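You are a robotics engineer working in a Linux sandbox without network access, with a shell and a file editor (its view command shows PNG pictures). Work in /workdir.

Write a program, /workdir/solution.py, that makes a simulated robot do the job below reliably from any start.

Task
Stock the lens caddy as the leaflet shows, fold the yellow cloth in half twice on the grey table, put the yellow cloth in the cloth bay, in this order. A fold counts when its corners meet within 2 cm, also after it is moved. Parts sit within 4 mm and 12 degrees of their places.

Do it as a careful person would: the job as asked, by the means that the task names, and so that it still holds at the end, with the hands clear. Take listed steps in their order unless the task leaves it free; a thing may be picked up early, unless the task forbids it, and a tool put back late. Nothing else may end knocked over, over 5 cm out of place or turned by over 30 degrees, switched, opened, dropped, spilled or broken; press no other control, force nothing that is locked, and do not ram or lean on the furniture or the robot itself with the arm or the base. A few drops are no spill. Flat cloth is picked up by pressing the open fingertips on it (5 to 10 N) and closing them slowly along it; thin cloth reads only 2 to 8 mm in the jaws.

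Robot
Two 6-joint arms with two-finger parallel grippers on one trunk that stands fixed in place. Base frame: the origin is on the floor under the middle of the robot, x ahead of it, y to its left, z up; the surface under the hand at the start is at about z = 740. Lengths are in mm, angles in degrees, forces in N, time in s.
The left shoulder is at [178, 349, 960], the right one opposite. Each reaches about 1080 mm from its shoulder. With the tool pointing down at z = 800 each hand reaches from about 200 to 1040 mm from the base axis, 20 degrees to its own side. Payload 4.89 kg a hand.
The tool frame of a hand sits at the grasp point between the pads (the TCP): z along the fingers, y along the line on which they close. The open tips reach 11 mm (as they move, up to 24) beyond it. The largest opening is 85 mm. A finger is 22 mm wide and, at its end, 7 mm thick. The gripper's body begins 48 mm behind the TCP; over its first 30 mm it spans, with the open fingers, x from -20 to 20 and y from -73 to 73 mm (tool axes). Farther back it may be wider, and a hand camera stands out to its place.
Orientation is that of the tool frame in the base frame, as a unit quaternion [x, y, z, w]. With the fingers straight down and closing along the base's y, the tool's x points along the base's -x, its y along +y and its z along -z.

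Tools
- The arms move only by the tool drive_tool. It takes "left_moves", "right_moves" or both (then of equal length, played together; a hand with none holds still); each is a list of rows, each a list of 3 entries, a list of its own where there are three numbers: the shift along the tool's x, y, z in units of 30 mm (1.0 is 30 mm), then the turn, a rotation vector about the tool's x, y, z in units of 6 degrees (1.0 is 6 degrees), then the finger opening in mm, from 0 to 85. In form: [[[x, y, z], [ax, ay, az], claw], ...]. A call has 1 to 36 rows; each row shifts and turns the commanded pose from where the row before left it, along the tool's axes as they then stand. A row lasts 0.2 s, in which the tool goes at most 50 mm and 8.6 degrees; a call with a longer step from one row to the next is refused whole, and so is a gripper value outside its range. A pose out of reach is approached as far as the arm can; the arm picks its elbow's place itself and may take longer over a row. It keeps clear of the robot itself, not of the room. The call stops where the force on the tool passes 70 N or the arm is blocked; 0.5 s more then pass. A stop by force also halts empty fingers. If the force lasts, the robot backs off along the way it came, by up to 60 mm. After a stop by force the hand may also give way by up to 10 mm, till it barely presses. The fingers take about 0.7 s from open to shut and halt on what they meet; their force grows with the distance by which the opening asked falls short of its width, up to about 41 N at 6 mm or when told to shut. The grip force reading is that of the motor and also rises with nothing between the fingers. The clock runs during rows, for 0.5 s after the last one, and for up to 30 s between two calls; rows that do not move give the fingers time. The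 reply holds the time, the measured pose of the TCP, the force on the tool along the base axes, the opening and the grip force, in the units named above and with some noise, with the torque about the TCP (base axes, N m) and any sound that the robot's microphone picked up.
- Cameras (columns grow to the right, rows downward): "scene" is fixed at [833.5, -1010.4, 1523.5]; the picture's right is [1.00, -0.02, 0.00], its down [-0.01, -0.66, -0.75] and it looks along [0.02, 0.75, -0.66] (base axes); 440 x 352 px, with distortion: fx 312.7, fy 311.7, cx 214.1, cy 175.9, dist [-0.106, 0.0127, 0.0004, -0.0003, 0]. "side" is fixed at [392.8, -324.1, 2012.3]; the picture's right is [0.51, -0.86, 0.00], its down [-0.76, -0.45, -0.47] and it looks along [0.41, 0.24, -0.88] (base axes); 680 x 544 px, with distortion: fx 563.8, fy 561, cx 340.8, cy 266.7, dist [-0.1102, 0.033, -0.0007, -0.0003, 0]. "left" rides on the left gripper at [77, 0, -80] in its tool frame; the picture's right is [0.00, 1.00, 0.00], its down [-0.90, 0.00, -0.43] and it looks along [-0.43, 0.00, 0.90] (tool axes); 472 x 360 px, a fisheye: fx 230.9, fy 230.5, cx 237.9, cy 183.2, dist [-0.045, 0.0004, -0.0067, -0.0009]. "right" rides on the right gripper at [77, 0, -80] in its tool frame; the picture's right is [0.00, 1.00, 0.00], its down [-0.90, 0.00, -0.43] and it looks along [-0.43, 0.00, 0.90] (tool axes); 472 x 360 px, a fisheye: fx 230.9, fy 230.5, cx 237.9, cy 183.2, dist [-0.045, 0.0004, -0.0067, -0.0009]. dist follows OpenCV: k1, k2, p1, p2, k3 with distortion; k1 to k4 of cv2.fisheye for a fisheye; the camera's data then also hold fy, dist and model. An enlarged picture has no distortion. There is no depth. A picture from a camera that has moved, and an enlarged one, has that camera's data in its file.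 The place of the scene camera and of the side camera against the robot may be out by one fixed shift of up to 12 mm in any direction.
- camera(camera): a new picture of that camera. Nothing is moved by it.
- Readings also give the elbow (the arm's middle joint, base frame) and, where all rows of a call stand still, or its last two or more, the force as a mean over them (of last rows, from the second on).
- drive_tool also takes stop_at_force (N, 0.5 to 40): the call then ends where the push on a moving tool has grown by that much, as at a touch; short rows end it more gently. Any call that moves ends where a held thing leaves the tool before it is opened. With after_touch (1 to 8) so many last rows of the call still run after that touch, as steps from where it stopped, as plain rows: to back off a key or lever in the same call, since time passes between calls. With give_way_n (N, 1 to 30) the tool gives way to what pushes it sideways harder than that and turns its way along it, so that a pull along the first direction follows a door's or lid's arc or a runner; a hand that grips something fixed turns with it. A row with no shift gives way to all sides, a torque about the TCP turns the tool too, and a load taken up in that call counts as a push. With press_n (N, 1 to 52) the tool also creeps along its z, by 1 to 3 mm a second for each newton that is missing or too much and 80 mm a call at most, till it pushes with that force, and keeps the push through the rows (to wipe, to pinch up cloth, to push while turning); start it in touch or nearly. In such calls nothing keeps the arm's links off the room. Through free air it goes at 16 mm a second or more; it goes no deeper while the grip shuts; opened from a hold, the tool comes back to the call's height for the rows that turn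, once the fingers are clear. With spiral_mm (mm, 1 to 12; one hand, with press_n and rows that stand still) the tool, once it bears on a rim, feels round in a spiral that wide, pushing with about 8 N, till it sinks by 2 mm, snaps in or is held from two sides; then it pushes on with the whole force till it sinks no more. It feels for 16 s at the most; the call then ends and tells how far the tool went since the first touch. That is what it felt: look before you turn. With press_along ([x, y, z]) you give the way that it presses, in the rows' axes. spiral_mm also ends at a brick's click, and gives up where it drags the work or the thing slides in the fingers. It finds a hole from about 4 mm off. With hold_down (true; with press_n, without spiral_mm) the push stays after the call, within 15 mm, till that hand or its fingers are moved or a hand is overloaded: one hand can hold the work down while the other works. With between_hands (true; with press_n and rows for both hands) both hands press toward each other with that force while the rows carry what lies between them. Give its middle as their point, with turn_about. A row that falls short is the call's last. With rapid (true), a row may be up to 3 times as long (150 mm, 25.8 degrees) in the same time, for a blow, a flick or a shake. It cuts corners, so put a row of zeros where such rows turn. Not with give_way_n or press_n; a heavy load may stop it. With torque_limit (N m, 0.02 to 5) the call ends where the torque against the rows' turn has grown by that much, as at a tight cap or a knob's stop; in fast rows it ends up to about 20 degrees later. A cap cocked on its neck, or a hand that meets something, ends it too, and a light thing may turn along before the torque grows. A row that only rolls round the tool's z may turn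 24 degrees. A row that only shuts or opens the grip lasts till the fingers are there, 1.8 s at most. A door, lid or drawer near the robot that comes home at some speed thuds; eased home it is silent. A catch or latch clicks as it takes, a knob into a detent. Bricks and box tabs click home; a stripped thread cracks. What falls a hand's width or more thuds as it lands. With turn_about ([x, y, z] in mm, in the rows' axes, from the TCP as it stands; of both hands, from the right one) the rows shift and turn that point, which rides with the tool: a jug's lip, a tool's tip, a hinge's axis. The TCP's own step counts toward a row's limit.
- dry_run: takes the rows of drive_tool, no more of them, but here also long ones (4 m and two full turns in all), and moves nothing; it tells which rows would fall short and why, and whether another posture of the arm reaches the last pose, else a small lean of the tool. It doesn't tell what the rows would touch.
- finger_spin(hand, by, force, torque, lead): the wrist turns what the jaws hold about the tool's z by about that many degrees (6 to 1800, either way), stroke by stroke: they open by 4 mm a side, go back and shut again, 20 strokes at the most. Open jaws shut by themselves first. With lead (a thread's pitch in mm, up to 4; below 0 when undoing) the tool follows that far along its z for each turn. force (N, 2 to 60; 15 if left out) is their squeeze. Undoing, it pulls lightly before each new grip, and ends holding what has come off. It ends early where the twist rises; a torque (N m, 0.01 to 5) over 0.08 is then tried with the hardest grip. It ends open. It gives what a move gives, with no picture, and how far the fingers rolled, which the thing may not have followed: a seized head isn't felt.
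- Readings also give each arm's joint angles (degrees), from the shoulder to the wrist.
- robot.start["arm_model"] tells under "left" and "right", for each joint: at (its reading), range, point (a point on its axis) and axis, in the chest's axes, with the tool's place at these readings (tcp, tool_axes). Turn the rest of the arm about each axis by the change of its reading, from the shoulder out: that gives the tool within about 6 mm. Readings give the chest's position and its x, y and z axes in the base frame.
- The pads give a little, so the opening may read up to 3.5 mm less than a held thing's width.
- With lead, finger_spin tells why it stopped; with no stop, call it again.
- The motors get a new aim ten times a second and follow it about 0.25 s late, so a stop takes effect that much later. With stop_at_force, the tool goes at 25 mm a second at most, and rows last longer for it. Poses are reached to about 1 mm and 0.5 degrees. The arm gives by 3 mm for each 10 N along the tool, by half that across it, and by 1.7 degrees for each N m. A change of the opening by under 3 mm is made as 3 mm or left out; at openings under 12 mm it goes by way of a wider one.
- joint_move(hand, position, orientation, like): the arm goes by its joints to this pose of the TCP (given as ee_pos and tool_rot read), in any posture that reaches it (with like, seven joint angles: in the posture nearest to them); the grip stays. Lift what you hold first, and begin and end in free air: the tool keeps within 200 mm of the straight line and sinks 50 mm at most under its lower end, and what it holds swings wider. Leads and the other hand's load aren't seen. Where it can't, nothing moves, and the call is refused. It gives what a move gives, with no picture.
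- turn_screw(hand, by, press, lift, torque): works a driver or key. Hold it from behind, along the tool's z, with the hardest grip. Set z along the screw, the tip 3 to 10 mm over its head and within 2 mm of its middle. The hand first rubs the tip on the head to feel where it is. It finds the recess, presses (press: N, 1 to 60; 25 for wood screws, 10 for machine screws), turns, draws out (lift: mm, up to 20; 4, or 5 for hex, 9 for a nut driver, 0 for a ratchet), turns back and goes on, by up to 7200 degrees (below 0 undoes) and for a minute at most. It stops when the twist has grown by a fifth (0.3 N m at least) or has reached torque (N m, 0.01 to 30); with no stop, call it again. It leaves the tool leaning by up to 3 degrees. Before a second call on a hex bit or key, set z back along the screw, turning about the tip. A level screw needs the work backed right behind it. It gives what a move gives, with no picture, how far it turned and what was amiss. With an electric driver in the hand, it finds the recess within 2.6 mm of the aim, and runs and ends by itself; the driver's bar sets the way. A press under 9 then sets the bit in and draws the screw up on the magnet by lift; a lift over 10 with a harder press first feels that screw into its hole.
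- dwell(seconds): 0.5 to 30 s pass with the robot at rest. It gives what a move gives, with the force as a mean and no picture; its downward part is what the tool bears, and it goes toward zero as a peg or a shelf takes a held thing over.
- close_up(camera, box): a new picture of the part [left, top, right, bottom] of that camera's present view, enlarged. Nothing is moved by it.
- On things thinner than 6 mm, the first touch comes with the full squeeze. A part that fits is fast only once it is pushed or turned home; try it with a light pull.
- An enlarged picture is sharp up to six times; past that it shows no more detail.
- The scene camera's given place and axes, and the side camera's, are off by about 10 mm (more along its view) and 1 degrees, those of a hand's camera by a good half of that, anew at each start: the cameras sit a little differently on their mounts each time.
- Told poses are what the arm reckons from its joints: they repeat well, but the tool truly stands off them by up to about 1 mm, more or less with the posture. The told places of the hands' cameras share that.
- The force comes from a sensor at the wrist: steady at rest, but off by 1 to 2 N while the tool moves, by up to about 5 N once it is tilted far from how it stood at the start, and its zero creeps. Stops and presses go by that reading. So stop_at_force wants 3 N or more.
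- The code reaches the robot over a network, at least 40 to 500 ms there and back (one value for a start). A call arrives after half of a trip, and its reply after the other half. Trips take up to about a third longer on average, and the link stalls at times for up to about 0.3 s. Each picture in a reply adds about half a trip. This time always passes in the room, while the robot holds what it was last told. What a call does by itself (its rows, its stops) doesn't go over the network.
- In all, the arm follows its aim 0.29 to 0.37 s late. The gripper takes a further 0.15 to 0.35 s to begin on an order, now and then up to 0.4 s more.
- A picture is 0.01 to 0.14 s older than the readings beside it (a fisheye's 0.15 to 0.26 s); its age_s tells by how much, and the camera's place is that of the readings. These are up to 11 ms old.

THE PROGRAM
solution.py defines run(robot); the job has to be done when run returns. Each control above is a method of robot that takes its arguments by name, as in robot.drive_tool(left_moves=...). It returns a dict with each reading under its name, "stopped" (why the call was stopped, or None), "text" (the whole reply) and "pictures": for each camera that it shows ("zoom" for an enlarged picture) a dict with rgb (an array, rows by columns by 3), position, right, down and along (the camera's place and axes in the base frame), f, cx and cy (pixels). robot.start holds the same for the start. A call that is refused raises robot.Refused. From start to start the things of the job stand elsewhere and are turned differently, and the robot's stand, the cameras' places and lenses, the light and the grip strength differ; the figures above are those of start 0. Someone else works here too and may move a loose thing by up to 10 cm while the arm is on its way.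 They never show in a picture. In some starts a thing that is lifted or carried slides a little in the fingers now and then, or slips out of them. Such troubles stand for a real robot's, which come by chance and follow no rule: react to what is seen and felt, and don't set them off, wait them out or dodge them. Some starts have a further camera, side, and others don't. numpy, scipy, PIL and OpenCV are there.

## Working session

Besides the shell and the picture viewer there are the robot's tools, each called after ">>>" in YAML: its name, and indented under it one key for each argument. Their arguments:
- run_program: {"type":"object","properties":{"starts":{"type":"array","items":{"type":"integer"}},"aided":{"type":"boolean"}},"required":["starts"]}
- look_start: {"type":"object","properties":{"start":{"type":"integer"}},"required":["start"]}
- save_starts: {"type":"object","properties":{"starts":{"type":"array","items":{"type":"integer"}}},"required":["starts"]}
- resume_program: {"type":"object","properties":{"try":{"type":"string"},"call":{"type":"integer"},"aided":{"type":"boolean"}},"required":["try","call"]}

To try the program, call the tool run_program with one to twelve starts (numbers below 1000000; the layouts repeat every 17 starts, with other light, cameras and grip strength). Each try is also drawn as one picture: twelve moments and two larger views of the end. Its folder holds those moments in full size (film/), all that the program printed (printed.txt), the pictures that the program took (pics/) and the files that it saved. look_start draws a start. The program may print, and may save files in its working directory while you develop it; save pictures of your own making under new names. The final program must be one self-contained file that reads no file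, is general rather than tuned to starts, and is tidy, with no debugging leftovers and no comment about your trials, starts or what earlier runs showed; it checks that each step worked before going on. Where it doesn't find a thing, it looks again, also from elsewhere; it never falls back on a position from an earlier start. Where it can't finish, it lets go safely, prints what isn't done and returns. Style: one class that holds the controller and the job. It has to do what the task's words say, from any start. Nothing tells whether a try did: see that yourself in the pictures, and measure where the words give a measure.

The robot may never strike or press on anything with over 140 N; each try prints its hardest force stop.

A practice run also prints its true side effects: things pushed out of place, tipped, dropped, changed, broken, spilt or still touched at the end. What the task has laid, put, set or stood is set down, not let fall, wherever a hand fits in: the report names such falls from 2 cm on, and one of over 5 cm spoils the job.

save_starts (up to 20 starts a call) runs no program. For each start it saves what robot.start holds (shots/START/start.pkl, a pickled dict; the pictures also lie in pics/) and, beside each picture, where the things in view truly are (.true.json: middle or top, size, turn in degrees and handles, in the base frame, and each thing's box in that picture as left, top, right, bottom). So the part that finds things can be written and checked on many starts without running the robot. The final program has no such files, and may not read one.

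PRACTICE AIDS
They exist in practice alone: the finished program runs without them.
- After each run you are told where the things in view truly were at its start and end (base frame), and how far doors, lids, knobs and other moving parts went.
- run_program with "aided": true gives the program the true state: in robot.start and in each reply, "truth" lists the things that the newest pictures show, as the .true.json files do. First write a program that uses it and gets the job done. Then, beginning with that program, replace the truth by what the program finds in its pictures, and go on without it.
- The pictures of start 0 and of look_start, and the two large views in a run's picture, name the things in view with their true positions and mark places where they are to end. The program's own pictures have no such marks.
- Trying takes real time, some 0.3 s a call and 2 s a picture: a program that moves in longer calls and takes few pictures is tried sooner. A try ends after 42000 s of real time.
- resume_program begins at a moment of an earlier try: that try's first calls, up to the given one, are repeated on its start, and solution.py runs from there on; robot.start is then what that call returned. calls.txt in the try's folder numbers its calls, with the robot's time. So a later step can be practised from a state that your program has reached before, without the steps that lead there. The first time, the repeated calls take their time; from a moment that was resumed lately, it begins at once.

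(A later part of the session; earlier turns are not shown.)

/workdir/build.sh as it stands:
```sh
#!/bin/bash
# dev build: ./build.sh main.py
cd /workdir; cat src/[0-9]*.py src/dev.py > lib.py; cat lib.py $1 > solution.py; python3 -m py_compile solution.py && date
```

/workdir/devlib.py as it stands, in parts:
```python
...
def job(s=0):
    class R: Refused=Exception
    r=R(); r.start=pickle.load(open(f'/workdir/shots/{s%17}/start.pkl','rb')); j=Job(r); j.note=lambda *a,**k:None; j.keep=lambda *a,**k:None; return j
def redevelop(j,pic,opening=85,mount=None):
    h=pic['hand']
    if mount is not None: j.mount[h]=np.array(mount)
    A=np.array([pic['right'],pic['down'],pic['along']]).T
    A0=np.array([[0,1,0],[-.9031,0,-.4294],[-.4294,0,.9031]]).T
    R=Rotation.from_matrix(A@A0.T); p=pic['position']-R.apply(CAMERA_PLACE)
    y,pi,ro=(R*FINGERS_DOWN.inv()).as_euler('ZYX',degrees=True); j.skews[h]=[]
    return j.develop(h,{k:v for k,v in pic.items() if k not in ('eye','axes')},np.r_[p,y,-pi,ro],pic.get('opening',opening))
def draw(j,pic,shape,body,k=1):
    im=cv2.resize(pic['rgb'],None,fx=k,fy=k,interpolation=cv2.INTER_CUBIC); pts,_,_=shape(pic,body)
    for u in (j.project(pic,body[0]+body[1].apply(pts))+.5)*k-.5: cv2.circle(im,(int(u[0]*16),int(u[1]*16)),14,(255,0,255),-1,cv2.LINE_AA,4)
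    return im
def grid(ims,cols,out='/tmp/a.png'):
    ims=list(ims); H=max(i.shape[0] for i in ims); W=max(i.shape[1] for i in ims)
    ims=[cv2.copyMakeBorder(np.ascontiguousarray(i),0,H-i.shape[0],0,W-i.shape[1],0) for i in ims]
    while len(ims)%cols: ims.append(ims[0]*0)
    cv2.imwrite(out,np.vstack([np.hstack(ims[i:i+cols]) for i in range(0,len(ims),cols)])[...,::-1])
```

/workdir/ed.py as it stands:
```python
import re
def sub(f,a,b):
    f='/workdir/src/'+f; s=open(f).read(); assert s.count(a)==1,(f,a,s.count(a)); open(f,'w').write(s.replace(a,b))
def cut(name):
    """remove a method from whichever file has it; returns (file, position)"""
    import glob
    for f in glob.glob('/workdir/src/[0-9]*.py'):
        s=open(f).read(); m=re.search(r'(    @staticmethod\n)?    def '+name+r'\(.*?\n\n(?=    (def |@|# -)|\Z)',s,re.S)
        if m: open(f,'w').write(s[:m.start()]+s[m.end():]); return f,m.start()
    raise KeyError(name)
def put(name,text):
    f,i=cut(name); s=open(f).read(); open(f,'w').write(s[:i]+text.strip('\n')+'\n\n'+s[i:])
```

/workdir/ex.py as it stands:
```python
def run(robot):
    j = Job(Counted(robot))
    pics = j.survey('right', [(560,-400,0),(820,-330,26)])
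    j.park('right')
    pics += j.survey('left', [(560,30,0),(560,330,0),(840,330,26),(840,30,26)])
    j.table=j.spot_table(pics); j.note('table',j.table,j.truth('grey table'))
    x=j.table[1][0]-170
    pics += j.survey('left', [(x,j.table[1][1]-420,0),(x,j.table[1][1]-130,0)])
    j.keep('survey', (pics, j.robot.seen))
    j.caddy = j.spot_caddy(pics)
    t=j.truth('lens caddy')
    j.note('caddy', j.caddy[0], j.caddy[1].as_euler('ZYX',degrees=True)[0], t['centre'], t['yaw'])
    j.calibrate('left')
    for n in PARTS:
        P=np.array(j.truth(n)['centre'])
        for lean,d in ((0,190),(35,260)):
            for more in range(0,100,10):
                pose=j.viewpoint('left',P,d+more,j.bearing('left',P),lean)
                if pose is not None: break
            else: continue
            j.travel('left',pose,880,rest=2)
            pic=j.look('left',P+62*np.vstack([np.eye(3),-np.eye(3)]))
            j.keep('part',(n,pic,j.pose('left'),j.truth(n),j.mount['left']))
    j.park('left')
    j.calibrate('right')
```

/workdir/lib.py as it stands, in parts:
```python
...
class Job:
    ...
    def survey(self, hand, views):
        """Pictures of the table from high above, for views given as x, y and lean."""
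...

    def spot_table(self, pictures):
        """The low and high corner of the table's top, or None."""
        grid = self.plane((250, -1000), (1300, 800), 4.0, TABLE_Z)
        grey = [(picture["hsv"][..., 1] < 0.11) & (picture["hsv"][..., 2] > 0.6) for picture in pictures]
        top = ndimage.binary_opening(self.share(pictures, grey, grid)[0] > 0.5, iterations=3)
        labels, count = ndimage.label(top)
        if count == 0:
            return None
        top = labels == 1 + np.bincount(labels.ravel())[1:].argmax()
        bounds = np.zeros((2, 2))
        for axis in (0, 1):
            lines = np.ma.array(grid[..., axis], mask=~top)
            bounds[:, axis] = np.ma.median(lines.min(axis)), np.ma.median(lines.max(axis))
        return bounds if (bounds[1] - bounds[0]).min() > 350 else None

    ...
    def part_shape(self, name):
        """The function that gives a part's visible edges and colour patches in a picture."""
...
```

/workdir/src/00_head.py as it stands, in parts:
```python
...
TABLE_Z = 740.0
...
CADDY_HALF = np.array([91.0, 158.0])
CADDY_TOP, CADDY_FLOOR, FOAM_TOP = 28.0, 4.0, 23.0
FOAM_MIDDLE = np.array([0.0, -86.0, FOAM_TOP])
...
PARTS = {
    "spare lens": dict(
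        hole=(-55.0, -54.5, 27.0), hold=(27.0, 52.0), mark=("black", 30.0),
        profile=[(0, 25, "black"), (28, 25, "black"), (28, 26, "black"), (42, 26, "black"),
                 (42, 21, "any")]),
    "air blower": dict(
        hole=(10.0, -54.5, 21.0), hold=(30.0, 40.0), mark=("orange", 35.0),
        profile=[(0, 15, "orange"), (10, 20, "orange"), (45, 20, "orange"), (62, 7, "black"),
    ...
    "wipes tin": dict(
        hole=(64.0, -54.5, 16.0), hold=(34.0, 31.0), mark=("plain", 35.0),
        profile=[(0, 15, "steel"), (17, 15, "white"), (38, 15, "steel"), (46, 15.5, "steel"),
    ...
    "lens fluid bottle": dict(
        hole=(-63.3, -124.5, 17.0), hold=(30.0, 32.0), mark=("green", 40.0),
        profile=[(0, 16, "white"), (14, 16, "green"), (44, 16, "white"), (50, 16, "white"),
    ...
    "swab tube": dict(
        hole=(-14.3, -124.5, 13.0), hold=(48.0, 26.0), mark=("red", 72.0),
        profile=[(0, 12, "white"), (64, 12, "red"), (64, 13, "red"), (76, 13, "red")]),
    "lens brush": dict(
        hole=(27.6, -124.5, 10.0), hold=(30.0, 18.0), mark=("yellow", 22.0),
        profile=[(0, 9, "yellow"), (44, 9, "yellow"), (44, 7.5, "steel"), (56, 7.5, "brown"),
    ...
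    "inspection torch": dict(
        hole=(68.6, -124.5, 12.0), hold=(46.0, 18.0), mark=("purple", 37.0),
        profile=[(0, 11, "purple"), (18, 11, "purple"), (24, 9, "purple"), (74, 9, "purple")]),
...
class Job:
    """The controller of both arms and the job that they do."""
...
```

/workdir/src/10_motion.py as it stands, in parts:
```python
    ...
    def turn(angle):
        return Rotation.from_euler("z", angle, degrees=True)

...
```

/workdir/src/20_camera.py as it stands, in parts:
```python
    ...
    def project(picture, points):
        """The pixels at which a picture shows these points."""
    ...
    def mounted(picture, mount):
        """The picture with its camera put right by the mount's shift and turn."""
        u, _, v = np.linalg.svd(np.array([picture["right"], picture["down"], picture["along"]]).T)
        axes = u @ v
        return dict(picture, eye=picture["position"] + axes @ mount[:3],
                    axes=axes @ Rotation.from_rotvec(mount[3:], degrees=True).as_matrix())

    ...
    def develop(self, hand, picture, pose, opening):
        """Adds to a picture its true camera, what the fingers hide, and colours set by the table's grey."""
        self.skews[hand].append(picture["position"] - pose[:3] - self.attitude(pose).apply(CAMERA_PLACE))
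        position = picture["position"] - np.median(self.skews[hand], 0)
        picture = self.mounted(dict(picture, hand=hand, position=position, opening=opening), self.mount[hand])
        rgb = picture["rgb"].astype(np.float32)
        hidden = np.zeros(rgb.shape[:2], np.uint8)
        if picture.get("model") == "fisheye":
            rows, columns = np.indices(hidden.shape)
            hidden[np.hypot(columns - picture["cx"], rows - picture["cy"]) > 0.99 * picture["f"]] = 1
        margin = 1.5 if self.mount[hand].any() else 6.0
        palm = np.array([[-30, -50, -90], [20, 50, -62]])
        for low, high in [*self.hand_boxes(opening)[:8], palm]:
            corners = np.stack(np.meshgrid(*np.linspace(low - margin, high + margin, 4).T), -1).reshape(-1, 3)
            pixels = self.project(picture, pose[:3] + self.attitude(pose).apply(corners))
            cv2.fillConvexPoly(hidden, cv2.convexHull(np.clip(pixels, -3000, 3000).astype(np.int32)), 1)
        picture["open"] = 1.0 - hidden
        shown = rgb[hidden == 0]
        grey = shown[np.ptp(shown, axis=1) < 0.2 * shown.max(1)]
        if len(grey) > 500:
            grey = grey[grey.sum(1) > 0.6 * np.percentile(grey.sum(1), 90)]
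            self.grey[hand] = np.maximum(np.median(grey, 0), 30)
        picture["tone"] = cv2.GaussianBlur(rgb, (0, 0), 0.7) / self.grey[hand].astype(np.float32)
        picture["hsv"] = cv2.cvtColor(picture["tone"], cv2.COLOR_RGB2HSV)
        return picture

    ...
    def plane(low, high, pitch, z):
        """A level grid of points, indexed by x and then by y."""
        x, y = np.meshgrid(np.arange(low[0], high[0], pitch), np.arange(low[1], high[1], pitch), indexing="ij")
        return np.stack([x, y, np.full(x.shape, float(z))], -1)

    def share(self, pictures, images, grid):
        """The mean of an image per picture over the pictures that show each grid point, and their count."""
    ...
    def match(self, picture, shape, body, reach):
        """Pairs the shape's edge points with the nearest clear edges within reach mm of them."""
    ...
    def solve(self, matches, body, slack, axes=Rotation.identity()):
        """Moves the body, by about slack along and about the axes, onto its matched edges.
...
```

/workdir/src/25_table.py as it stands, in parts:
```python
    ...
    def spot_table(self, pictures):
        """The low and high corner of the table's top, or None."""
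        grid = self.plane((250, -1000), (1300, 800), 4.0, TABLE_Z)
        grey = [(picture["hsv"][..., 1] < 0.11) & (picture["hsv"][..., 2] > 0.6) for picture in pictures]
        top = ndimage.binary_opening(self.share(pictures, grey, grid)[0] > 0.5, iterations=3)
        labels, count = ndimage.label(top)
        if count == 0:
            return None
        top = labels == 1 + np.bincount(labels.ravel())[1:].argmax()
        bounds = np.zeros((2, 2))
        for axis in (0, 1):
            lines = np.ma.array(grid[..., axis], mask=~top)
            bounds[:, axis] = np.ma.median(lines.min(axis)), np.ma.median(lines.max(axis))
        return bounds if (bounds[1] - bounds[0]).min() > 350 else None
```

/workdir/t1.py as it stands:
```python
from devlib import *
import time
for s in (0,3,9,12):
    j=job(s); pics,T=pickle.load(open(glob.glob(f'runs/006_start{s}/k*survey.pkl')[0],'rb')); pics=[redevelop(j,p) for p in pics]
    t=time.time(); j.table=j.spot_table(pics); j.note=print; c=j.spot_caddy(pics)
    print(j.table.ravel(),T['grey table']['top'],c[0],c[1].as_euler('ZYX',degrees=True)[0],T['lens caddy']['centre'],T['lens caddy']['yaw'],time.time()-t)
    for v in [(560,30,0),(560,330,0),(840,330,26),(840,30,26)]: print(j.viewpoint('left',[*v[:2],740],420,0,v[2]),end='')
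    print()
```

```bash
cd /workdir && cat > t2.py <<'E'
from devlib import *
ims=[]
for s in (0,9,3,12):
    j=job(s); pics,T=pickle.load(open(glob.glob(f'runs/006_start{s}/k*survey.pkl')[0],'rb')); pics=[redevelop(j,p) for p in pics]
    print(s,len(pics),T['grey table'])
    if s in (0,9): ims+=[p['rgb'] for p in pics][:6]
grid(ims,3)
E
python3 t2.py
```

```text
0 6 {'name': 'grey table', 'top': [849.0, -55.0, 740.0], 'size': [1170.0, 484.0], 'yaw': -90.0}
9 6 {'name': 'grey table', 'top': [699.0, -205.0, 740.0], 'size': [1170.0, 484.0], 'yaw': -90.0}
3 6 {'name': 'grey table', 'top': [799.0, -55.0, 740.0], 'size': [1170.0, 484.0], 'yaw': -90.0}
12 6 {'name': 'grey table', 'top': [799.0, -205.0, 740.0], 'size': [1170.0, 484.0], 'yaw': -90.0}
```

View /tmp/a.png

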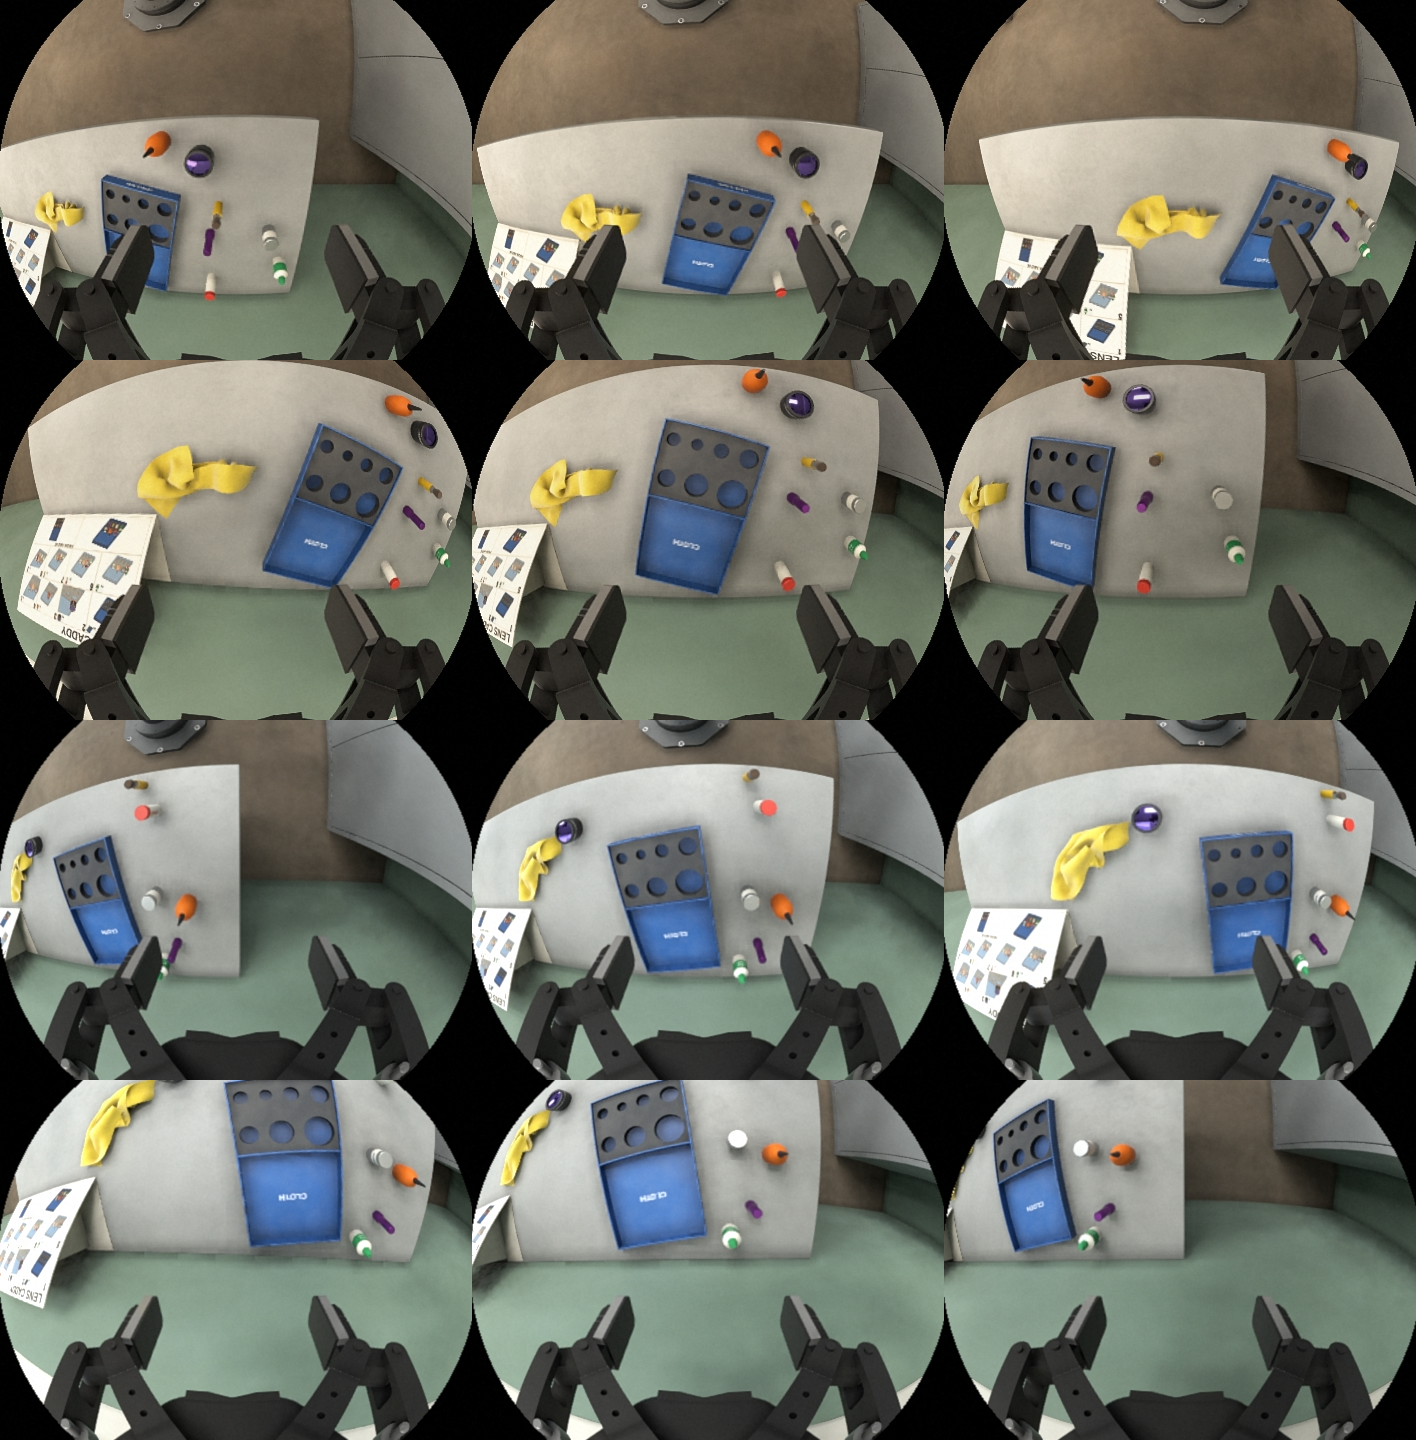

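```bash
cd /workdir && python3 - <<'E'
from ed import *
sub('20_camera.py','''grey = shown[np.ptp(shown, axis=1) < 0.2 * shown.max(1)]''','''grey = shown[(np.ptp(shown, axis=1) < 0.2 * shown.max(1)) & (shown @ [1, -1.84, 1] > 0) & (shown.max(1) < 250)]''')
sub('25_table.py','''        grey = [(picture["hsv"][..., 1] < 0.11) & (picture["hsv"][..., 2] > 0.6) for picture in pictures]
''','''        grey = [(picture["hsv"][..., 1] < 0.13) & (picture["hsv"][..., 2] > 0.55) & (picture["tone"] @ [1, -1.88, 1] > 0)
                for picture in pictures]
''')
E
./build.sh ex.py; python3 t1.py | grep -v None; cat > t2.py <<'E'
from devlib import *
ims=[]
for s in (0,9,3,12):
    j=job(s); pics,T=pickle.load(open(glob.glob(f'runs/006_start{s}/k*survey.pkl')[0],'rb')); pics=[redevelop(j,p) for p in pics]
    g=j.plane((250, -1000), (1300, 800), 4.0, TABLE_Z)
    grey = [(picture["hsv"][..., 1] < 0.13) & (picture["hsv"][..., 2] > 0.55) & (picture["tone"] @ [1, -1.88, 1] > 0) for picture in pics]
    ims.append(np.dstack([j.share(pics,grey,g)[0]*255]*3).astype(np.uint8))
grid(ims,2)
E
python3 t2.py
```

```text
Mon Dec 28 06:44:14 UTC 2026
spot caddy 1.3036026
[ 590. -746. 1090.  536.] [849.0, -55.0, 740.0] [885. 129. 740.] -104.99999999999999 [888.0, 132.0, 754.0] -106.0 0.5644941329956055
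[ 565.6   30.  1073.7    0.     0.    -0. ][ 565.6  330.  1073.7   -0.     0.    -0. ][ 698.75  330.   1042.38    0.     26.     -0.  ][ 698.75   30.   1042.38   -0.     26.     -0.  ]
spot caddy 1.3961394
[ 546. -756. 1042.  532.] [799.0, -55.0, 740.0] [831. 209. 740.] 177.0 [835.0, 209.0, 754.0] 176.0 0.5605549812316895
[ 565.6   30.  1073.7   -0.     0.    -0. ][ 565.6  330.  1073.7    0.     0.    -0. ][ 698.75  330.   1042.38   -0.     26.     -0.  ][ 698.75   30.   1042.38   -0.     26.     -0.  ]
spot caddy 1.2366564
[ 454. -948.  938.  376.] [699.0, -205.0, 740.0] [734.  47. 740.] -84.00000000000001 [741.0, 44.0, 754.0] -82.0 0.5538122653961182
[ 565.6   30.  1073.7   -0.     0.    -0. ][ 565.6  330.  1073.7    0.     0.    -0. ][ 698.75  330.   1042.38    0.     26.     -0.  ][ 698.75   30.   1042.38    0.     26.     -0.  ]
spot caddy 1.2825979
[ 550. -900. 1038.  376.] [799.0, -205.0, 740.0] [825.  35. 740.] -147.0 [828.0, 35.0, 754.0] -146.0 0.5527312755584717
[ 565.6   30.  1073.7   -0.     0.    -0. ][ 565.6  330.  1073.7    0.     0.    -0. ][ 698.75  330.   1042.38    0.     26.     -0.  ][ 698.75   30.   1042.38    0.     26.     -0.  ]
```

View /tmp/a.png

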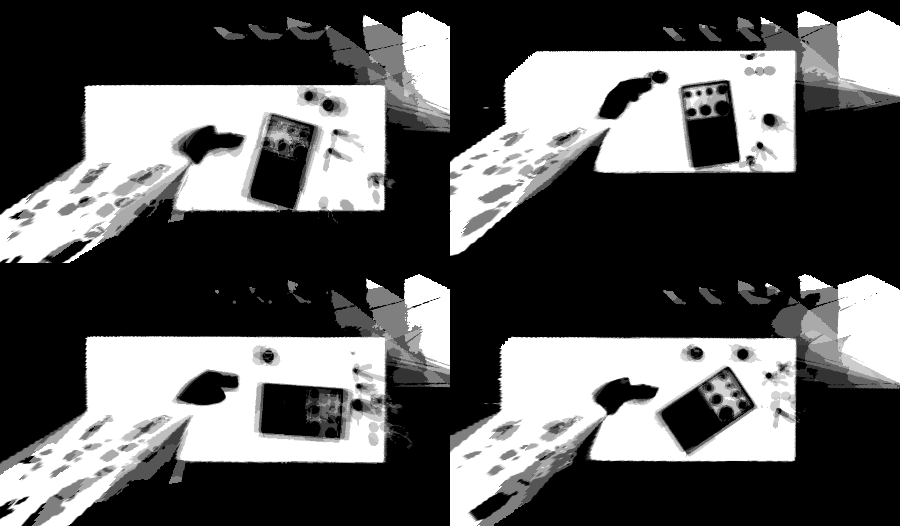

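```bash
cd /workdir && python3 - <<'E'
from ed import *
put('spot_table','''
    def spot_table(self, pictures):
        """The low and high corner of the table's top, or None."""
        grid = self.plane((250, -1000), (1300, 800), 4.0, TABLE_Z)
        grey = [(picture["hsv"][..., 1] < 0.13) & (picture["hsv"][..., 2] > 0.55)
                & (picture["tone"] @ [1, -1.88, 1] > 0) for picture in pictures]
        top = self.share(pictures, grey, grid)[0]
        bounds = np.zeros((2, 2))
        for axis in (0, 1):
            steps = ndimage.gaussian_filter1d(top.sum(1 - axis), 1.0, order=1)
            bounds[:, axis] = grid[..., axis].mean(1 - axis)[[steps.argmax(), steps.argmin()]]
        return bounds if (bounds[1] - bounds[0]).min() > 350 else None
''')
E
./build.sh ex.py; python3 t1.py | grep "^\[ [0-9]*\. "
```

```text
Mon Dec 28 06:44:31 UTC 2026
[ 590. -660. 1090.  536.] [849.0, -55.0, 740.0] [885. 130. 740.] -104.99999999999999 [888.0, 132.0, 754.0] -106.0 0.5350596904754639
[ 542. -656. 1046.  536.] [799.0, -55.0, 740.0] [832. 209. 740.] 177.0 [835.0, 209.0, 754.0] 176.0 0.5622661113739014
[ 454. -784.  938.  380.] [699.0, -205.0, 740.0] [734.  46. 740.] -84.00000000000001 [741.0, 44.0, 754.0] -82.0 0.5473010540008545
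[ 546. -800. 1042.  380.] [799.0, -205.0, 740.0] [826.  35. 740.] -147.0 [828.0, 35.0, 754.0] -146.0 0.5564343929290771
```

>>> run_program:
  starts: [0,3,9,12,5,7]
  aided: true

```text
start 0: the program ran to its end; ended at 147 s after 78 calls; force stops 0; side effects: none; picture: runs/007_start0/film.png
truly, at the start (base frame, mm): lens caddy middle [888.0, 132.0, 754.0], turned -106.0 degrees; spare lens middle [679.0, 311.0, 761.0], turned 109.0 degrees; air blower middle [642.0, 235.0, 789.0], turned 8.0 degrees; wipes tin middle [851.0, 449.0, 768.0], turned 130.0 degrees; lens fluid bottle middle [952.0, 482.0, 780.0], turned 16.0 degrees; swab tube middle [1010.0, 310.0, 778.0], turned 74.0 degrees; lens brush middle [784.0, 340.0, 778.0], turned 14.0 degrees; inspection torch middle [857.0, 318.0, 777.0], turned 77.0 degrees; yellow cloth middle [820.0, -127.0, 756.0], its own corners [[799.0, -12.0, 742.0], [812.0, -98.0, 741.0], [911.0, -201.0, 741.0], [759.0, -139.0, 741.0]], 26% lying open; grey table top [849.0, -55.0, 740.0], turned -90.0 degrees; cloth bay top [955.0, 113.0, 744.0], turned -106.0 degrees
truly, at the end (base frame, mm): lens caddy middle [888.0, 132.0, 754.0], turned -106.0 degrees; spare lens middle [679.0, 311.0, 761.0], turned 109.0 degrees; air blower middle [642.0, 235.0, 789.0], turned 8.0 degrees; wipes tin middle [851.0, 449.0, 768.0], turned 130.0 degrees; lens fluid bottle middle [952.0, 482.0, 780.0], turned 16.0 degrees; swab tube middle [1010.0, 310.0, 778.0], turned 74.0 degrees; lens brush middle [784.0, 340.0, 778.0], turned 14.0 degrees; inspection torch middle [857.0, 318.0, 777.0], turned 77.0 degrees; yellow cloth middle [820.0, -127.0, 756.0], its own corners [[799.0, -12.0, 742.0], [812.0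, -98.0, 741.0], [911.0, -201.0, 741.0], [759.0, -139.0, 741.0]], 26% lying open; grey table top [849.0, -55.0, 740.0], turned -90.0 degrees; cloth bay top [955.0, 113.0, 744.0], turned -106.0 degrees

start 3: the program ran to its end; ended at 138 s after 78 calls; force stops 0; side effects: none; picture: runs/007_start3/film.png
truly, at the start (base frame, mm): lens caddy middle [835.0, 209.0, 754.0], turned 176.0 degrees; spare lens middle [625.0, 73.0, 761.0], turned -116.0 degrees; air blower middle [813.0, 422.0, 789.0], turned 110.0 degrees; wipes tin middle [602.0, 405.0, 768.0], turned 57.0 degrees; lens fluid bottle middle [791.0, 492.0, 780.0], turned 76.0 degrees; swab tube middle [879.0, 474.0, 778.0], turned 68.0 degrees; lens brush middle [743.0, 431.0, 778.0], turned 92.0 degrees; inspection torch middle [681.0, 417.0, 777.0], turned 58.0 degrees; yellow cloth middle [739.0, -146.0, 756.0], its own corners [[701.0, -50.0, 741.0], [745.0, -137.0, 741.0], [813.0, -233.0, 741.0], [791.0, -96.0, 741.0]], 30% lying open; grey table top [799.0, -55.0, 740.0], turned -90.0 degrees; cloth bay top [830.0, 140.0, 744.0], turned 176.0 degrees
truly, at the end (base frame, mm): lens caddy middle [835.0, 209.0, 754.0], turned 176.0 degrees; spare lens middle [625.0, 73.0, 761.0], turned -116.0 degrees; air blower middle [813.0, 422.0, 789.0], turned 110.0 degrees; wipes tin middle [602.0, 405.0, 768.0], turned 57.0 degrees; lens fluid bottle middle [791.0, 492.0, 780.0], turned 76.0 degrees; swab tube middle [879.0, 474.0, 778.0], turned 68.0 degrees; lens brush middle [743.0, 431.0, 778.0], turned 92.0 degrees; inspection torch middle [681.0, 417.0, 777.0], turned 58.0 degrees; yellow cloth middle [739.0, -146.0, 756.0], its own corners [[701.0, -50.0, 741.0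], [745.0, -137.0, 741.0], [813.0, -233.0, 741.0], [791.0, -96.0, 741.0]], 30% lying open; grey table top [799.0, -55.0, 740.0], turned -90.0 degrees; cloth bay top [830.0, 140.0, 744.0], turned 176.0 degrees

start 9: the program ran to its end; ended at 142 s after 76 calls; force stops 0; side effects: none; picture: runs/007_start9/film.png
truly, at the start (base frame, mm): lens caddy middle [741.0, 44.0, 754.0], turned -82.0 degrees; spare lens middle [555.0, -159.0, 761.0], turned -163.0 degrees; air blower middle [729.0, 277.0, 789.0], turned -51.0 degrees; wipes tin middle [707.0, 208.0, 768.0], turned 20.0 degrees; lens fluid bottle middle [884.0, 200.0, 780.0], turned -97.0 degrees; swab tube middle [534.0, 224.0, 778.0], turned 165.0 degrees; lens brush middle [479.0, 200.0, 778.0], turned -29.0 degrees; inspection torch middle [832.0, 239.0, 777.0], turned 28.0 degrees; yellow cloth middle [624.0, -297.0, 754.0], its own corners [[562.0, -198.0, 743.0], [619.0, -264.0, 741.0], [724.0, -345.0, 741.0], [615.0, -261.0, 762.0]], 25% lying open; grey table top [699.0, -205.0, 740.0], turned -90.0 degrees; cloth bay top [809.0, 54.0, 744.0], turned -82.0 degrees
truly, at the end (base frame, mm): lens caddy middle [741.0, 44.0, 754.0], turned -82.0 degrees; spare lens middle [555.0, -159.0, 761.0], turned -163.0 degrees; air blower middle [729.0, 277.0, 789.0], turned -51.0 degrees; wipes tin middle [707.0, 208.0, 768.0], turned 20.0 degrees; lens fluid bottle middle [884.0, 200.0, 780.0], turned -97.0 degrees; swab tube middle [534.0, 224.0, 778.0], turned 165.0 degrees; lens brush middle [479.0, 200.0, 778.0], turned -29.0 degrees; inspection torch middle [832.0, 239.0, 777.0], turned 28.0 degrees; yellow cloth middle [624.0, -297.0, 754.0], its own corners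 [[562.0, -198.0, 743.0], [619.0, -264.0, 741.0], [724.0, -345.0, 741.0], [615.0, -261.0, 762.0]], 25% lying open; grey table top [699.0, -205.0, 740.0], turned -90.0 degrees; cloth bay top [809.0, 54.0, 744.0], turned -82.0 degrees

start 12: the program ran to its end; ended at 151 s after 78 calls; force stops 0; side effects: none; picture: runs/007_start12/film.png
truly, at the start (base frame, mm): lens caddy middle [828.0, 35.0, 754.0], turned -146.0 degrees; spare lens middle [610.0, -14.0, 761.0], turned -55.0 degrees; air blower middle [614.0, 171.0, 789.0], turned 38.0 degrees; wipes tin middle [817.0, 261.0, 768.0], turned -158.0 degrees; lens fluid bottle middle [666.0, 324.0, 780.0], turned -62.0 degrees; swab tube middle [774.0, 315.0, 778.0], turned -155.0 degrees; lens brush middle [699.0, 277.0, 778.0], turned -174.0 degrees; inspection torch middle [839.0, 317.0, 777.0], turned 9.0 degrees; yellow cloth middle [770.0, -277.0, 756.0], its own corners [[749.0, -162.0, 742.0], [762.0, -248.0, 741.0], [861.0, -351.0, 741.0], [709.0, -289.0, 741.0]], 26% lying open; grey table top [799.0, -205.0, 740.0], turned -90.0 degrees; cloth bay top [867.0, -22.0, 744.0], turned -146.0 degrees
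truly, at the end (base frame, mm): lens caddy middle [828.0, 35.0, 754.0], turned -146.0 degrees; spare lens middle [610.0, -14.0, 761.0], turned -55.0 degrees; air blower middle [614.0, 171.0, 789.0], turned 38.0 degrees; wipes tin middle [817.0, 261.0, 768.0], turned -158.0 degrees; lens fluid bottle middle [666.0, 324.0, 780.0], turned -62.0 degrees; swab tube middle [774.0, 315.0, 778.0], turned -155.0 degrees; lens brush middle [699.0, 277.0, 778.0], turned -174.0 degrees; inspection torch middle [839.0, 317.0, 777.0], turned 9.0 degrees; yellow cloth middle [770.0, -277.0, 756.0], its own corners [[749.0, -162.0, 742.0], [762.0, -248.0, 741.0], [861.0, -351.0, 741.0], [709.0, -289.0, 741.0]], 26% lying open; grey table top [799.0, -205.0, 740.0], turned -90.0 degrees; cloth bay top [867.0, -22.0, 744.0], turned -146.0 degrees

start 5: the program ran to its end; ended at 143 s after 78 calls; force stops 0; side effects: none; picture: runs/007_start5/film.png
truly, at the start (base frame, mm): lens caddy middle [845.0, 166.0, 754.0], turned -86.0 degrees; spare lens middle [634.0, -50.0, 761.0], turned 116.0 degrees; air blower middle [633.0, 121.0, 789.0], turned -175.0 degrees; wipes tin middle [638.0, 196.0, 768.0], turned -128.0 degrees; lens fluid bottle middle [604.0, 288.0, 780.0], turned 99.0 degrees; swab tube middle [777.0, 333.0, 778.0], turned -30.0 degrees; lens brush middle [624.0, 51.0, 778.0], turned 107.0 degrees; inspection torch middle [713.0, -22.0, 777.0], turned 21.0 degrees; yellow cloth middle [736.0, -210.0, 754.0], its own corners [[701.0, -98.0, 742.0], [749.0, -161.0, 741.0], [813.0, -267.0, 741.0], [758.0, -213.0, 749.0]], 24% lying open; grey table top [799.0, -155.0, 740.0], turned -90.0 degrees; cloth bay top [914.0, 170.0, 744.0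], turned -86.0 degrees; leaflet middle [943.0, -525.0, 873.0], turned -90.0 degrees
truly, at the end (base frame, mm): lens caddy middle [845.0, 166.0, 754.0], turned -86.0 degrees; spare lens middle [634.0, -50.0, 761.0], turned 116.0 degrees; air blower middle [633.0, 121.0, 789.0], turned -175.0 degrees; wipes tin middle [638.0, 196.0, 768.0], turned -128.0 degrees; lens fluid bottle middle [604.0, 288.0, 780.0], turned 99.0 degrees; swab tube middle [777.0, 333.0, 778.0], turned -30.0 degrees; lens brush middle [624.0, 51.0, 778.0], turned 107.0 degrees; inspection torch middle [713.0, -22.0, 777.0], turned 21.0 degrees; yellow cloth middle [736.0, -210.0, 754.0], its own corners [[701.0, -98.0, 742.0], [749.0, -161.0, 741.0], [813.0, -267.0, 741.0], [758.0, -213.0, 749.0]], 24% lying open; grey table top [799.0, -155.0, 740.0], turned -90.0 degrees; cloth bay top [914.0, 170.0, 744.0], turned -86.0 degrees

start 7: the program ran to its end; ended at 144 s after 72 calls; force stops 0; side effects: none; picture: runs/007_start7/film.png
truly, at the start (base frame, mm): lens caddy middle [692.0, 111.0, 754.0], turned -92.0 degrees; spare lens middle [551.0, -91.0, 761.0], turned 45.0 degrees; air blower middle [458.0, 265.0, 789.0], turned -65.0 degrees; wipes tin middle [638.0, 314.0, 768.0], turned 55.0 degrees; lens fluid bottle middle [461.0, 137.0, 780.0], turned -122.0 degrees; swab tube middle [527.0, 275.0, 778.0], turned -165.0 degrees; lens brush middle [764.0, 288.0, 778.0], turned -108.0 degrees; inspection torch middle [660.0, -79.0, 777.0], turned -178.0 degrees; yellow cloth middle [564.0, -240.0, 756.0], its own corners [[543.0, -126.0, 741.0], [549.0, -217.0, 741.0], [615.0, -322.0, 741.0], [656.0, -252.0, 741.0]], 29% lying open; grey table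 top [649.0, -205.0, 740.0], turned -90.0 degrees; cloth bay top [761.0, 109.0, 744.0], turned -92.0 degrees
truly, at the end (base frame, mm): lens caddy middle [692.0, 111.0, 754.0], turned -92.0 degrees; spare lens middle [551.0, -91.0, 761.0], turned 45.0 degrees; air blower middle [458.0, 265.0, 789.0], turned -65.0 degrees; wipes tin middle [638.0, 314.0, 768.0], turned 55.0 degrees; lens fluid bottle middle [461.0, 137.0, 780.0], turned -122.0 degrees; swab tube middle [527.0, 275.0, 778.0], turned -165.0 degrees; lens brush middle [764.0, 288.0, 778.0], turned -108.0 degrees; inspection torch middle [660.0, -79.0, 777.0], turned -178.0 degrees; yellow cloth middle [564.0, -240.0, 756.0], its own corners [[543.0, -126.0, 741.0], [549.0, -217.0, 741.0], [615.0, -322.0, 741.0], [656.0, -252.0, 741.0]], 29% lying open; grey table top [649.0, -205.0, 740.0], turned -90.0 degrees; cloth bay top [761.0, 109.0, 744.0], turned -92.0 degrees
```

```bash
cd /workdir && for s in 0 3 9 12 5 7; do echo == $s; grep -v "calibration view" runs/007_start$s/log.txt | cut -c1-150; grep "calibration view" runs/007_start$s/log.txt | awk '{printf "%s ", $9}'; echo; done
cat > cal2.py <<'E'
from devlib import *
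D=[]
for s in (0,3,9,12,5,7):
    for f in sorted(glob.glob(f'runs/007_start{s}/k*calibration.pkl')):
        m,mount,t=pickle.load(open(f,'rb')); D.append((s,m,mount,t))
H=np.array([p['hole'] for p in PARTS.values()])
def model(pts,g):
    # g: 21 hole deltas, foam dz, half x, half y, top dz, bay-side extra
    out=pts.copy(); hole=np.abs(pts[:,2]-FOAM_TOP)<1e-6
    d=np.abs(np.linalg.norm(pts[:,None,:2]-H[:,:2],axis=-1)-H[:,2]); k=d.argmin(1)
    G=g[:21].reshape(7,3); u=(pts[:,:2]-H[k,:2])/H[k,2:]
    out[hole,:2]+=(G[k,:2]+u*G[k,2:])[hole]; out[hole,2]+=g[21]
    for ax in (0,1):
        w=~hole&(np.abs(np.abs(pts[:,ax])-CADDY_HALF[ax])<1e-6); out[w,ax]+=np.sign(pts[w,ax])*g[22+ax]
    out[~hole&(pts[:,2]>5),2]+=g[24]
    return out
def res(x,split=False):
    g=x[:25]; out=[]
    for i,(s,m,mount,t) in enumerate(D):
        y=x[25+9*i:34+9*i]; c=np.r_[t['centre'][:2]+y[6:8],740]; R=Job.turn(t['yaw']+y[8])
        r=[y[:3]/6*.3,y[3:6]/.6*.3,y[6:]/np.array([1,1,.5])*.3*5]
        for p in m:
            pic=Job.mounted(p['picture'],y[:6]); px=Job.project(pic,c+R.apply(model(p['points'],g)))
            r.append(((px-p['pixels'])*p['normals']).sum(-1))
        out.append(np.concatenate(r))
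    return out if split else np.concatenate(out)
x=np.r_[np.zeros(25),np.concatenate([np.r_[d[2],0,0,0] for d in D])]
r=least_squares(res,x,loss='soft_l1',f_scale=.2,max_nfev=25); x=r.x
print(H+x[:21].reshape(7,3),x[21:25],np.median(abs(r.fun)))
for i,d in enumerate(D): print(d[0],x[25+9*i:34+9*i],d[2]-x[25+9*i:31+9*i])
E
time python3 cal2.py
```

```text
== 0
    0   23.1 c13  table [[590.0,-648.0],[1086.0,536.0]] {'name': 'grey table', 'top': [849.0, -55.0, 740.0], 'size': [1170.0, 484.0], 'yaw': -90.0}
   14   29.5 c17  spot caddy 1.20
   14   29.5 c17  caddy [885.0,127.0,740.0] -105.00 [888.0, 132.0, 754.0] -106.00
   83   62.1 c33  calibration left [-1.2,3.6,11.0,-0.1,0.2,0.1] 0.94 [888.1,131.1,740.0] -105.91
  242  146.8 c78  calibration right [5.3,1.0,-2.0,0.2,-0.3,0.1] 0.94 [888.1,131.2,740.0] -105.88
0.97 0.99 0.99 0.95 1.00 1.00 0.78 0.93 0.99 0.99 0.98 0.96 0.96 0.97 0.98 0.95 
== 3
    0   20.0 c13  table [[542.0,-652.0],[1046.0,540.0]] {'name': 'grey table', 'top': [799.0, -55.0, 740.0], 'size': [1170.0, 484.0], 'yaw': -90.0}
   12   25.9 c17  spot caddy 1.27
   12   25.9 c17  caddy [832.0,208.0,740.0] 177.00 [835.0, 209.0, 754.0] 176.00
   73   55.6 c33  calibration left [2.8,-0.9,6.0,-0.3,-0.1,-0.4] 0.96 [835.0,208.7,740.0] 176.15
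  224  137.8 c78  calibration right [1.9,-3.9,-3.4,0.3,0.2,-0.5] 0.95 [834.4,207.7,740.0] 176.05
0.97 0.96 0.93 0.95 0.99 0.99 0.98 0.91 0.95 0.97 0.97 0.98 0.95 0.97 0.98 0.95 
== 9
    0   21.2 c13  table [[450.0,-816.0],[938.0,380.0]] {'name': 'grey table', 'top': [699.0, -205.0, 740.0], 'size': [1170.0, 484.0], 'yaw': -90.0}
   13   27.4 c17  spot caddy 1.22
   13   27.4 c17  caddy [735.0,49.0,740.0] -84.00 [741.0, 44.0, 754.0] -82.00
   85   60.0 c33  calibration left [2.3,4.8,-10.3,0.0,-0.2,0.2] 0.92 [740.4,44.6,740.0] -82.40
  237  141.2 c76  calibration right [2.6,3.8,9.7,-0.4,0.5,0.4] 0.96 [741.0,44.1,740.0] -82.42
0.96 0.97 0.99 0.93 0.94 0.96 0.92 0.97 0.97 0.99 0.96 0.96 0.98 0.98 0.96 0.94 
== 12
    0   21.4 c13  table [[542.0,-800.0],[1042.0,380.0]] {'name': 'grey table', 'top': [799.0, -205.0, 740.0], 'size': [1170.0, 484.0], 'yaw': -90.0}
   13   27.7 c17  spot caddy 1.25
   13   27.7 c17  caddy [827.0,35.0,740.0] -147.00 [828.0, 35.0, 754.0] -146.00
   85   61.1 c33  calibration left [-0.3,3.6,-4.3,0.2,0.4,-0.2] 0.91 [828.9,34.4,740.0] -145.83
  249  150.2 c78  calibration right [-0.4,8.3,-1.2,-0.4,0.4,0.4] 0.96 [829.5,34.1,740.0] -145.77
0.98 1.00 0.95 0.96 0.98 0.98 0.97 0.95 0.97 0.99 0.99 0.94 0.99 0.98 0.98 0.94 
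== 5
    0   20.0 c13  table [[550.0,-744.0],[1046.0,436.0]] {'name': 'grey table', 'top': [799.0, -155.0, 740.0], 'size': [1170.0, 484.0], 'yaw': -90.0}
   12   25.6 c17  spot caddy 1.22
   12   25.6 c17  caddy [850.0,171.0,740.0] -87.00 [845.0, 166.0, 754.0] -86.00
   79   57.3 c33  calibration left [-4.2,-0.3,-9.1,0.2,-0.0,0.2] 0.95 [846.2,165.6,740.0] -86.39
  241  142.9 c78  calibration right [4.2,4.6,-7.8,0.3,0.1,0.0] 0.93 [845.3,165.5,740.0] -86.34
0.97 0.95 0.98 0.93 0.99 0.98 0.91 0.94 1.00 0.99 0.96 0.94 0.97 0.99 0.99 0.91 
== 7
    0   22.2 c13  table [[406.0,-796.0],[910.0,388.0]] {'name': 'grey table', 'top': [649.0, -205.0, 740.0], 'size': [1170.0, 484.0], 'yaw': -90.0}
   14   28.8 c17  spot caddy 1.30
   14   28.8 c17  caddy [701.0,109.0,740.0] -90.00 [692.0, 111.0, 754.0] -92.00
   83   62.9 c33  calibration left [-1.2,-7.9,-2.7,0.1,0.0,0.4] 0.90 [692.9,110.8,740.0] -91.78
  227  143.4 c72  calibration right [-1.7,1.0,1.4,0.3,-0.2,-0.0] 0.94 [692.7,111.1,740.0] -91.74
0.95 0.96 0.98 0.90 0.96 0.98 0.93 0.93 0.98 0.98 0.90 0.95 0.95 0.94 0.95 0.93 
[[ -54.9   -54.22   26.84]
 [  10.03  -54.07   20.89]
 [  64.04  -54.04   15.92]
 [ -63.83 -124.18   16.92]
 [ -14.87 -124.1    12.94]
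 [  27.12 -124.03    9.95]
 [  68.13 -123.99   11.96]] [-1.32 -0.1  -0.2  -0.83] 0.12348838599994544
0 [-1.14  3.1  12.24 -0.1   0.19  0.07 -0.28 -0.97  0.19] [-0.06  0.54 -1.22 -0.    0.02 -0.  ]
0 [ 5.29  0.53 -0.9   0.19 -0.3   0.16 -0.13 -0.73  0.18] [-0.02  0.48 -1.13 -0.01  0.02 -0.02]
3 [ 2.7  -1.38  7.28 -0.32 -0.08 -0.37  0.01  0.13  0.27] [ 0.06  0.52 -1.25 -0.   -0.01  0.  ]
3 [ 1.81 -5.37 -2.3   0.11  0.26 -0.48 -0.19 -0.37  0.14] [ 0.07  1.43 -1.13  0.17 -0.02 -0.01]
9 [ 2.35  4.3  -9.04  0.04 -0.21  0.22 -0.96  0.44 -0.29] [-0.07  0.52 -1.22 -0.    0.02  0.  ]
9 [ 2.72  3.34 11.05 -0.36  0.46  0.44 -0.4   0.02 -0.31] [-0.08  0.47 -1.3  -0.02  0.02  0.01]
12 [-0.18  3.03 -3.07  0.19  0.35 -0.22  0.66 -0.3   0.28] [-0.07  0.56 -1.27  0.01  0.02  0.  ]
12 [-0.46  7.66 -0.03 -0.41  0.44  0.4   1.33 -0.54  0.29] [ 0.09  0.6  -1.16  0.01 -0.01 -0.03]
5 [-4.14 -0.76 -7.79  0.18 -0.05  0.22  0.79 -0.56 -0.29] [-0.08  0.44 -1.28 -0.03  0.02  0.  ]
5 [ 4.44  4.24 -6.5   0.35  0.01  0.02  0.08 -0.58 -0.24] [-0.2   0.39 -1.25 -0.04  0.04 -0.01]
7 [-1.16 -8.55 -1.54  0.12  0.03  0.41  0.44 -0.3   0.33] [-0.04  0.61 -1.21  0.02  0.01  0.01]
7 [-1.71  0.6   2.63  0.32 -0.17 -0.    0.27  0.05  0.38] [-0.    0.37 -1.28 -0.03 -0.   -0.  ]
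real	0m30.350s
user	0m32.298s
sys	0m0.396s
```

```bash
cd /workdir && python3 - <<'E'
from ed import *
for a,b in [('(-55.0, -54.5, 27.0)','(-55.0, -54.0, 27.0)'),('(10.0, -54.5, 21.0)','(10.0, -54.0, 21.0)'),('(64.0, -54.5, 16.0)','(64.0, -54.0, 16.0)'),('(-63.3, -124.5, 17.0)','(-64.0, -124.0, 17.0)'),('(-14.3, -124.5, 13.0)','(-15.0, -124.0, 13.0)'),('(27.6, -124.5, 10.0)','(27.0, -124.0, 10.0)'),('(68.6, -124.5, 12.0)','(68.0, -124.0, 12.0)'),('28.0, 4.0, 23.0','27.5, 4.0, 22.0')]:
    sub('00_head.py',a,b)
E
./build.sh ex.py
cat > t3.py <<'E'
from devlib import *
# unwrap parts: silhouette plane images (radius, height) averaged over pictures with the 35 degree lean
ims=[]
for n in PARTS:
    row=[]
    for s in (0,3,9,12,5,7):
        j=job(s)
        fs=[pickle.load(open(f,'rb')) for f in sorted(glob.glob(f'runs/007_start{s}/k*part.pkl'))]
        fs=[f for f in fs if f[0]==n]
        m=fs[0][4]+[0,-.4,0.95,0,0,0]
        pics=[redevelop(j,f[1],mount=m) for f in fs]
        t=fs[0][3]; body=(np.r_[t['centre'][:2],740.],Rotation.identity()); sh=j.part_shape(n)
        for r in (2.5,1.2):
            body,q=j.solve([j.match(p,sh,body,r) for p in pics],body,[2,2,0,0,0,0])
        print(n,s,body[0][:2]-t['centre'][:2],round(q,2),t.get('size'))
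        if s in (0,9): row+=[draw(j,p,sh,body)[40:440,86:386] for p in pics]
    ims+=row[:4]
grid(ims[:16],4,'/tmp/a.png'); grid(ims[16:],4,'/tmp/b.png')
E
python3 t3.py
```

```text
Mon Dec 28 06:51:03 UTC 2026
spare lens 0 [-0.86 -0.35] 0.85 [52.0, 52.0, 42.0]
spare lens 3 [0.18 0.24] 0.81 [52.0, 52.0, 42.0]
spare lens 9 [-0.27 -0.08] 0.91 [52.0, 52.0, 42.0]
spare lens 12 [0.97 0.35] 0.87 [52.0, 52.0, 42.0]
spare lens 5 [ 0.33 -0.39] 0.91 [52.0, 52.0, 42.0]
spare lens 7 [0.79 0.38] 0.87 [52.0, 52.0, 42.0]
air blower 0 [ 0.08 -0.51] 0.64 [40.0, 40.0, 98.0]
air blower 3 [0.33 0.97] 0.58 [40.0, 40.0, 98.0]
air blower 9 [-0.32  0.09] 0.67 [40.0, 40.0, 98.0]
air blower 12 [0.06 0.11] 0.64 [40.0, 40.0, 98.0]
air blower 5 [ 0.08 -0.51] 0.6 [40.0, 40.0, 98.0]
air blower 7 [0.99 0.56] 0.74 [40.0, 40.0, 98.0]
wipes tin 0 [-0.58 -0.29] 0.55 [31.0, 31.0, 56.0]
wipes tin 3 [ 0.09 -0.17] 0.62 [31.0, 31.0, 56.0]
wipes tin 9 [-0.88  0.12] 0.74 [31.0, 31.0, 56.0]
wipes tin 12 [-0.89 -0.06] 0.71 [31.0, 31.0, 56.0]
wipes tin 5 [0.14 0.59] 0.72 [31.0, 31.0, 56.0]
wipes tin 7 [0.15 0.47] 0.65 [31.0, 31.0, 56.0]
lens fluid bottle 0 [ 0.42 -0.25] 0.82 [32.0, 32.0, 80.0]
lens fluid bottle 3 [0.37 0.5 ] 0.75 [32.0, 32.0, 80.0]
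lens fluid bottle 9 [ 1.4  -0.06] 0.79 [32.0, 32.0, 80.0]
lens fluid bottle 12 [0.42 0.68] 0.81 [32.0, 32.0, 80.0]
lens fluid bottle 5 [ 1.03 -0.23] 0.77 [32.0, 32.0, 80.0]
lens fluid bottle 7 [1.36 0.35] 0.93 [32.0, 32.0, 80.0]
swab tube 0 [-0.84  0.27] 0.89 [26.0, 26.0, 76.0]
swab tube 3 [0.67 0.61] 0.93 [26.0, 26.0, 76.0]
swab tube 9 [-0.84 -0.03] 0.94 [26.0, 26.0, 76.0]
swab tube 12 [0.55 0.19] 0.95 [26.0, 26.0, 76.0]
swab tube 5 [0.16 0.47] 0.98 [26.0, 26.0, 76.0]
swab tube 7 [ 0.8  -0.11] 1.0 [26.0, 26.0, 76.0]
lens brush 0 [-0.02 -0.27] 0.9 [19.0, 19.0, 76.0]
lens brush 3 [0.19 0.1 ] 0.84 [19.0, 19.0, 76.0]
lens brush 9 [-0.78  0.43] 0.95 [19.0, 19.0, 76.0]
lens brush 12 [ 0.49 -0.  ] 0.84 [19.0, 19.0, 76.0]
lens brush 5 [ 1.16 -0.56] 0.86 [19.0, 19.0, 76.0]
lens brush 7 [ 1.92 -0.04] 0.85 [19.0, 19.0, 76.0]
inspection torch 0 [ 0.43 -0.54] 0.84 [22.0, 22.0, 74.0]
inspection torch 3 [1.15 0.57] 0.86 [22.0, 22.0, 74.0]
inspection torch 9 [-0.56  0.47] 0.84 [22.0, 22.0, 74.0]
inspection torch 12 [ 0.77 -0.09] 0.64 [22.0, 22.0, 74.0]
inspection torch 5 [ 1.48 -0.43] 0.86 [22.0, 22.0, 74.0]
inspection torch 7 [ 1.16 -0.18] 0.85 [22.0, 22.0, 74.0]
```

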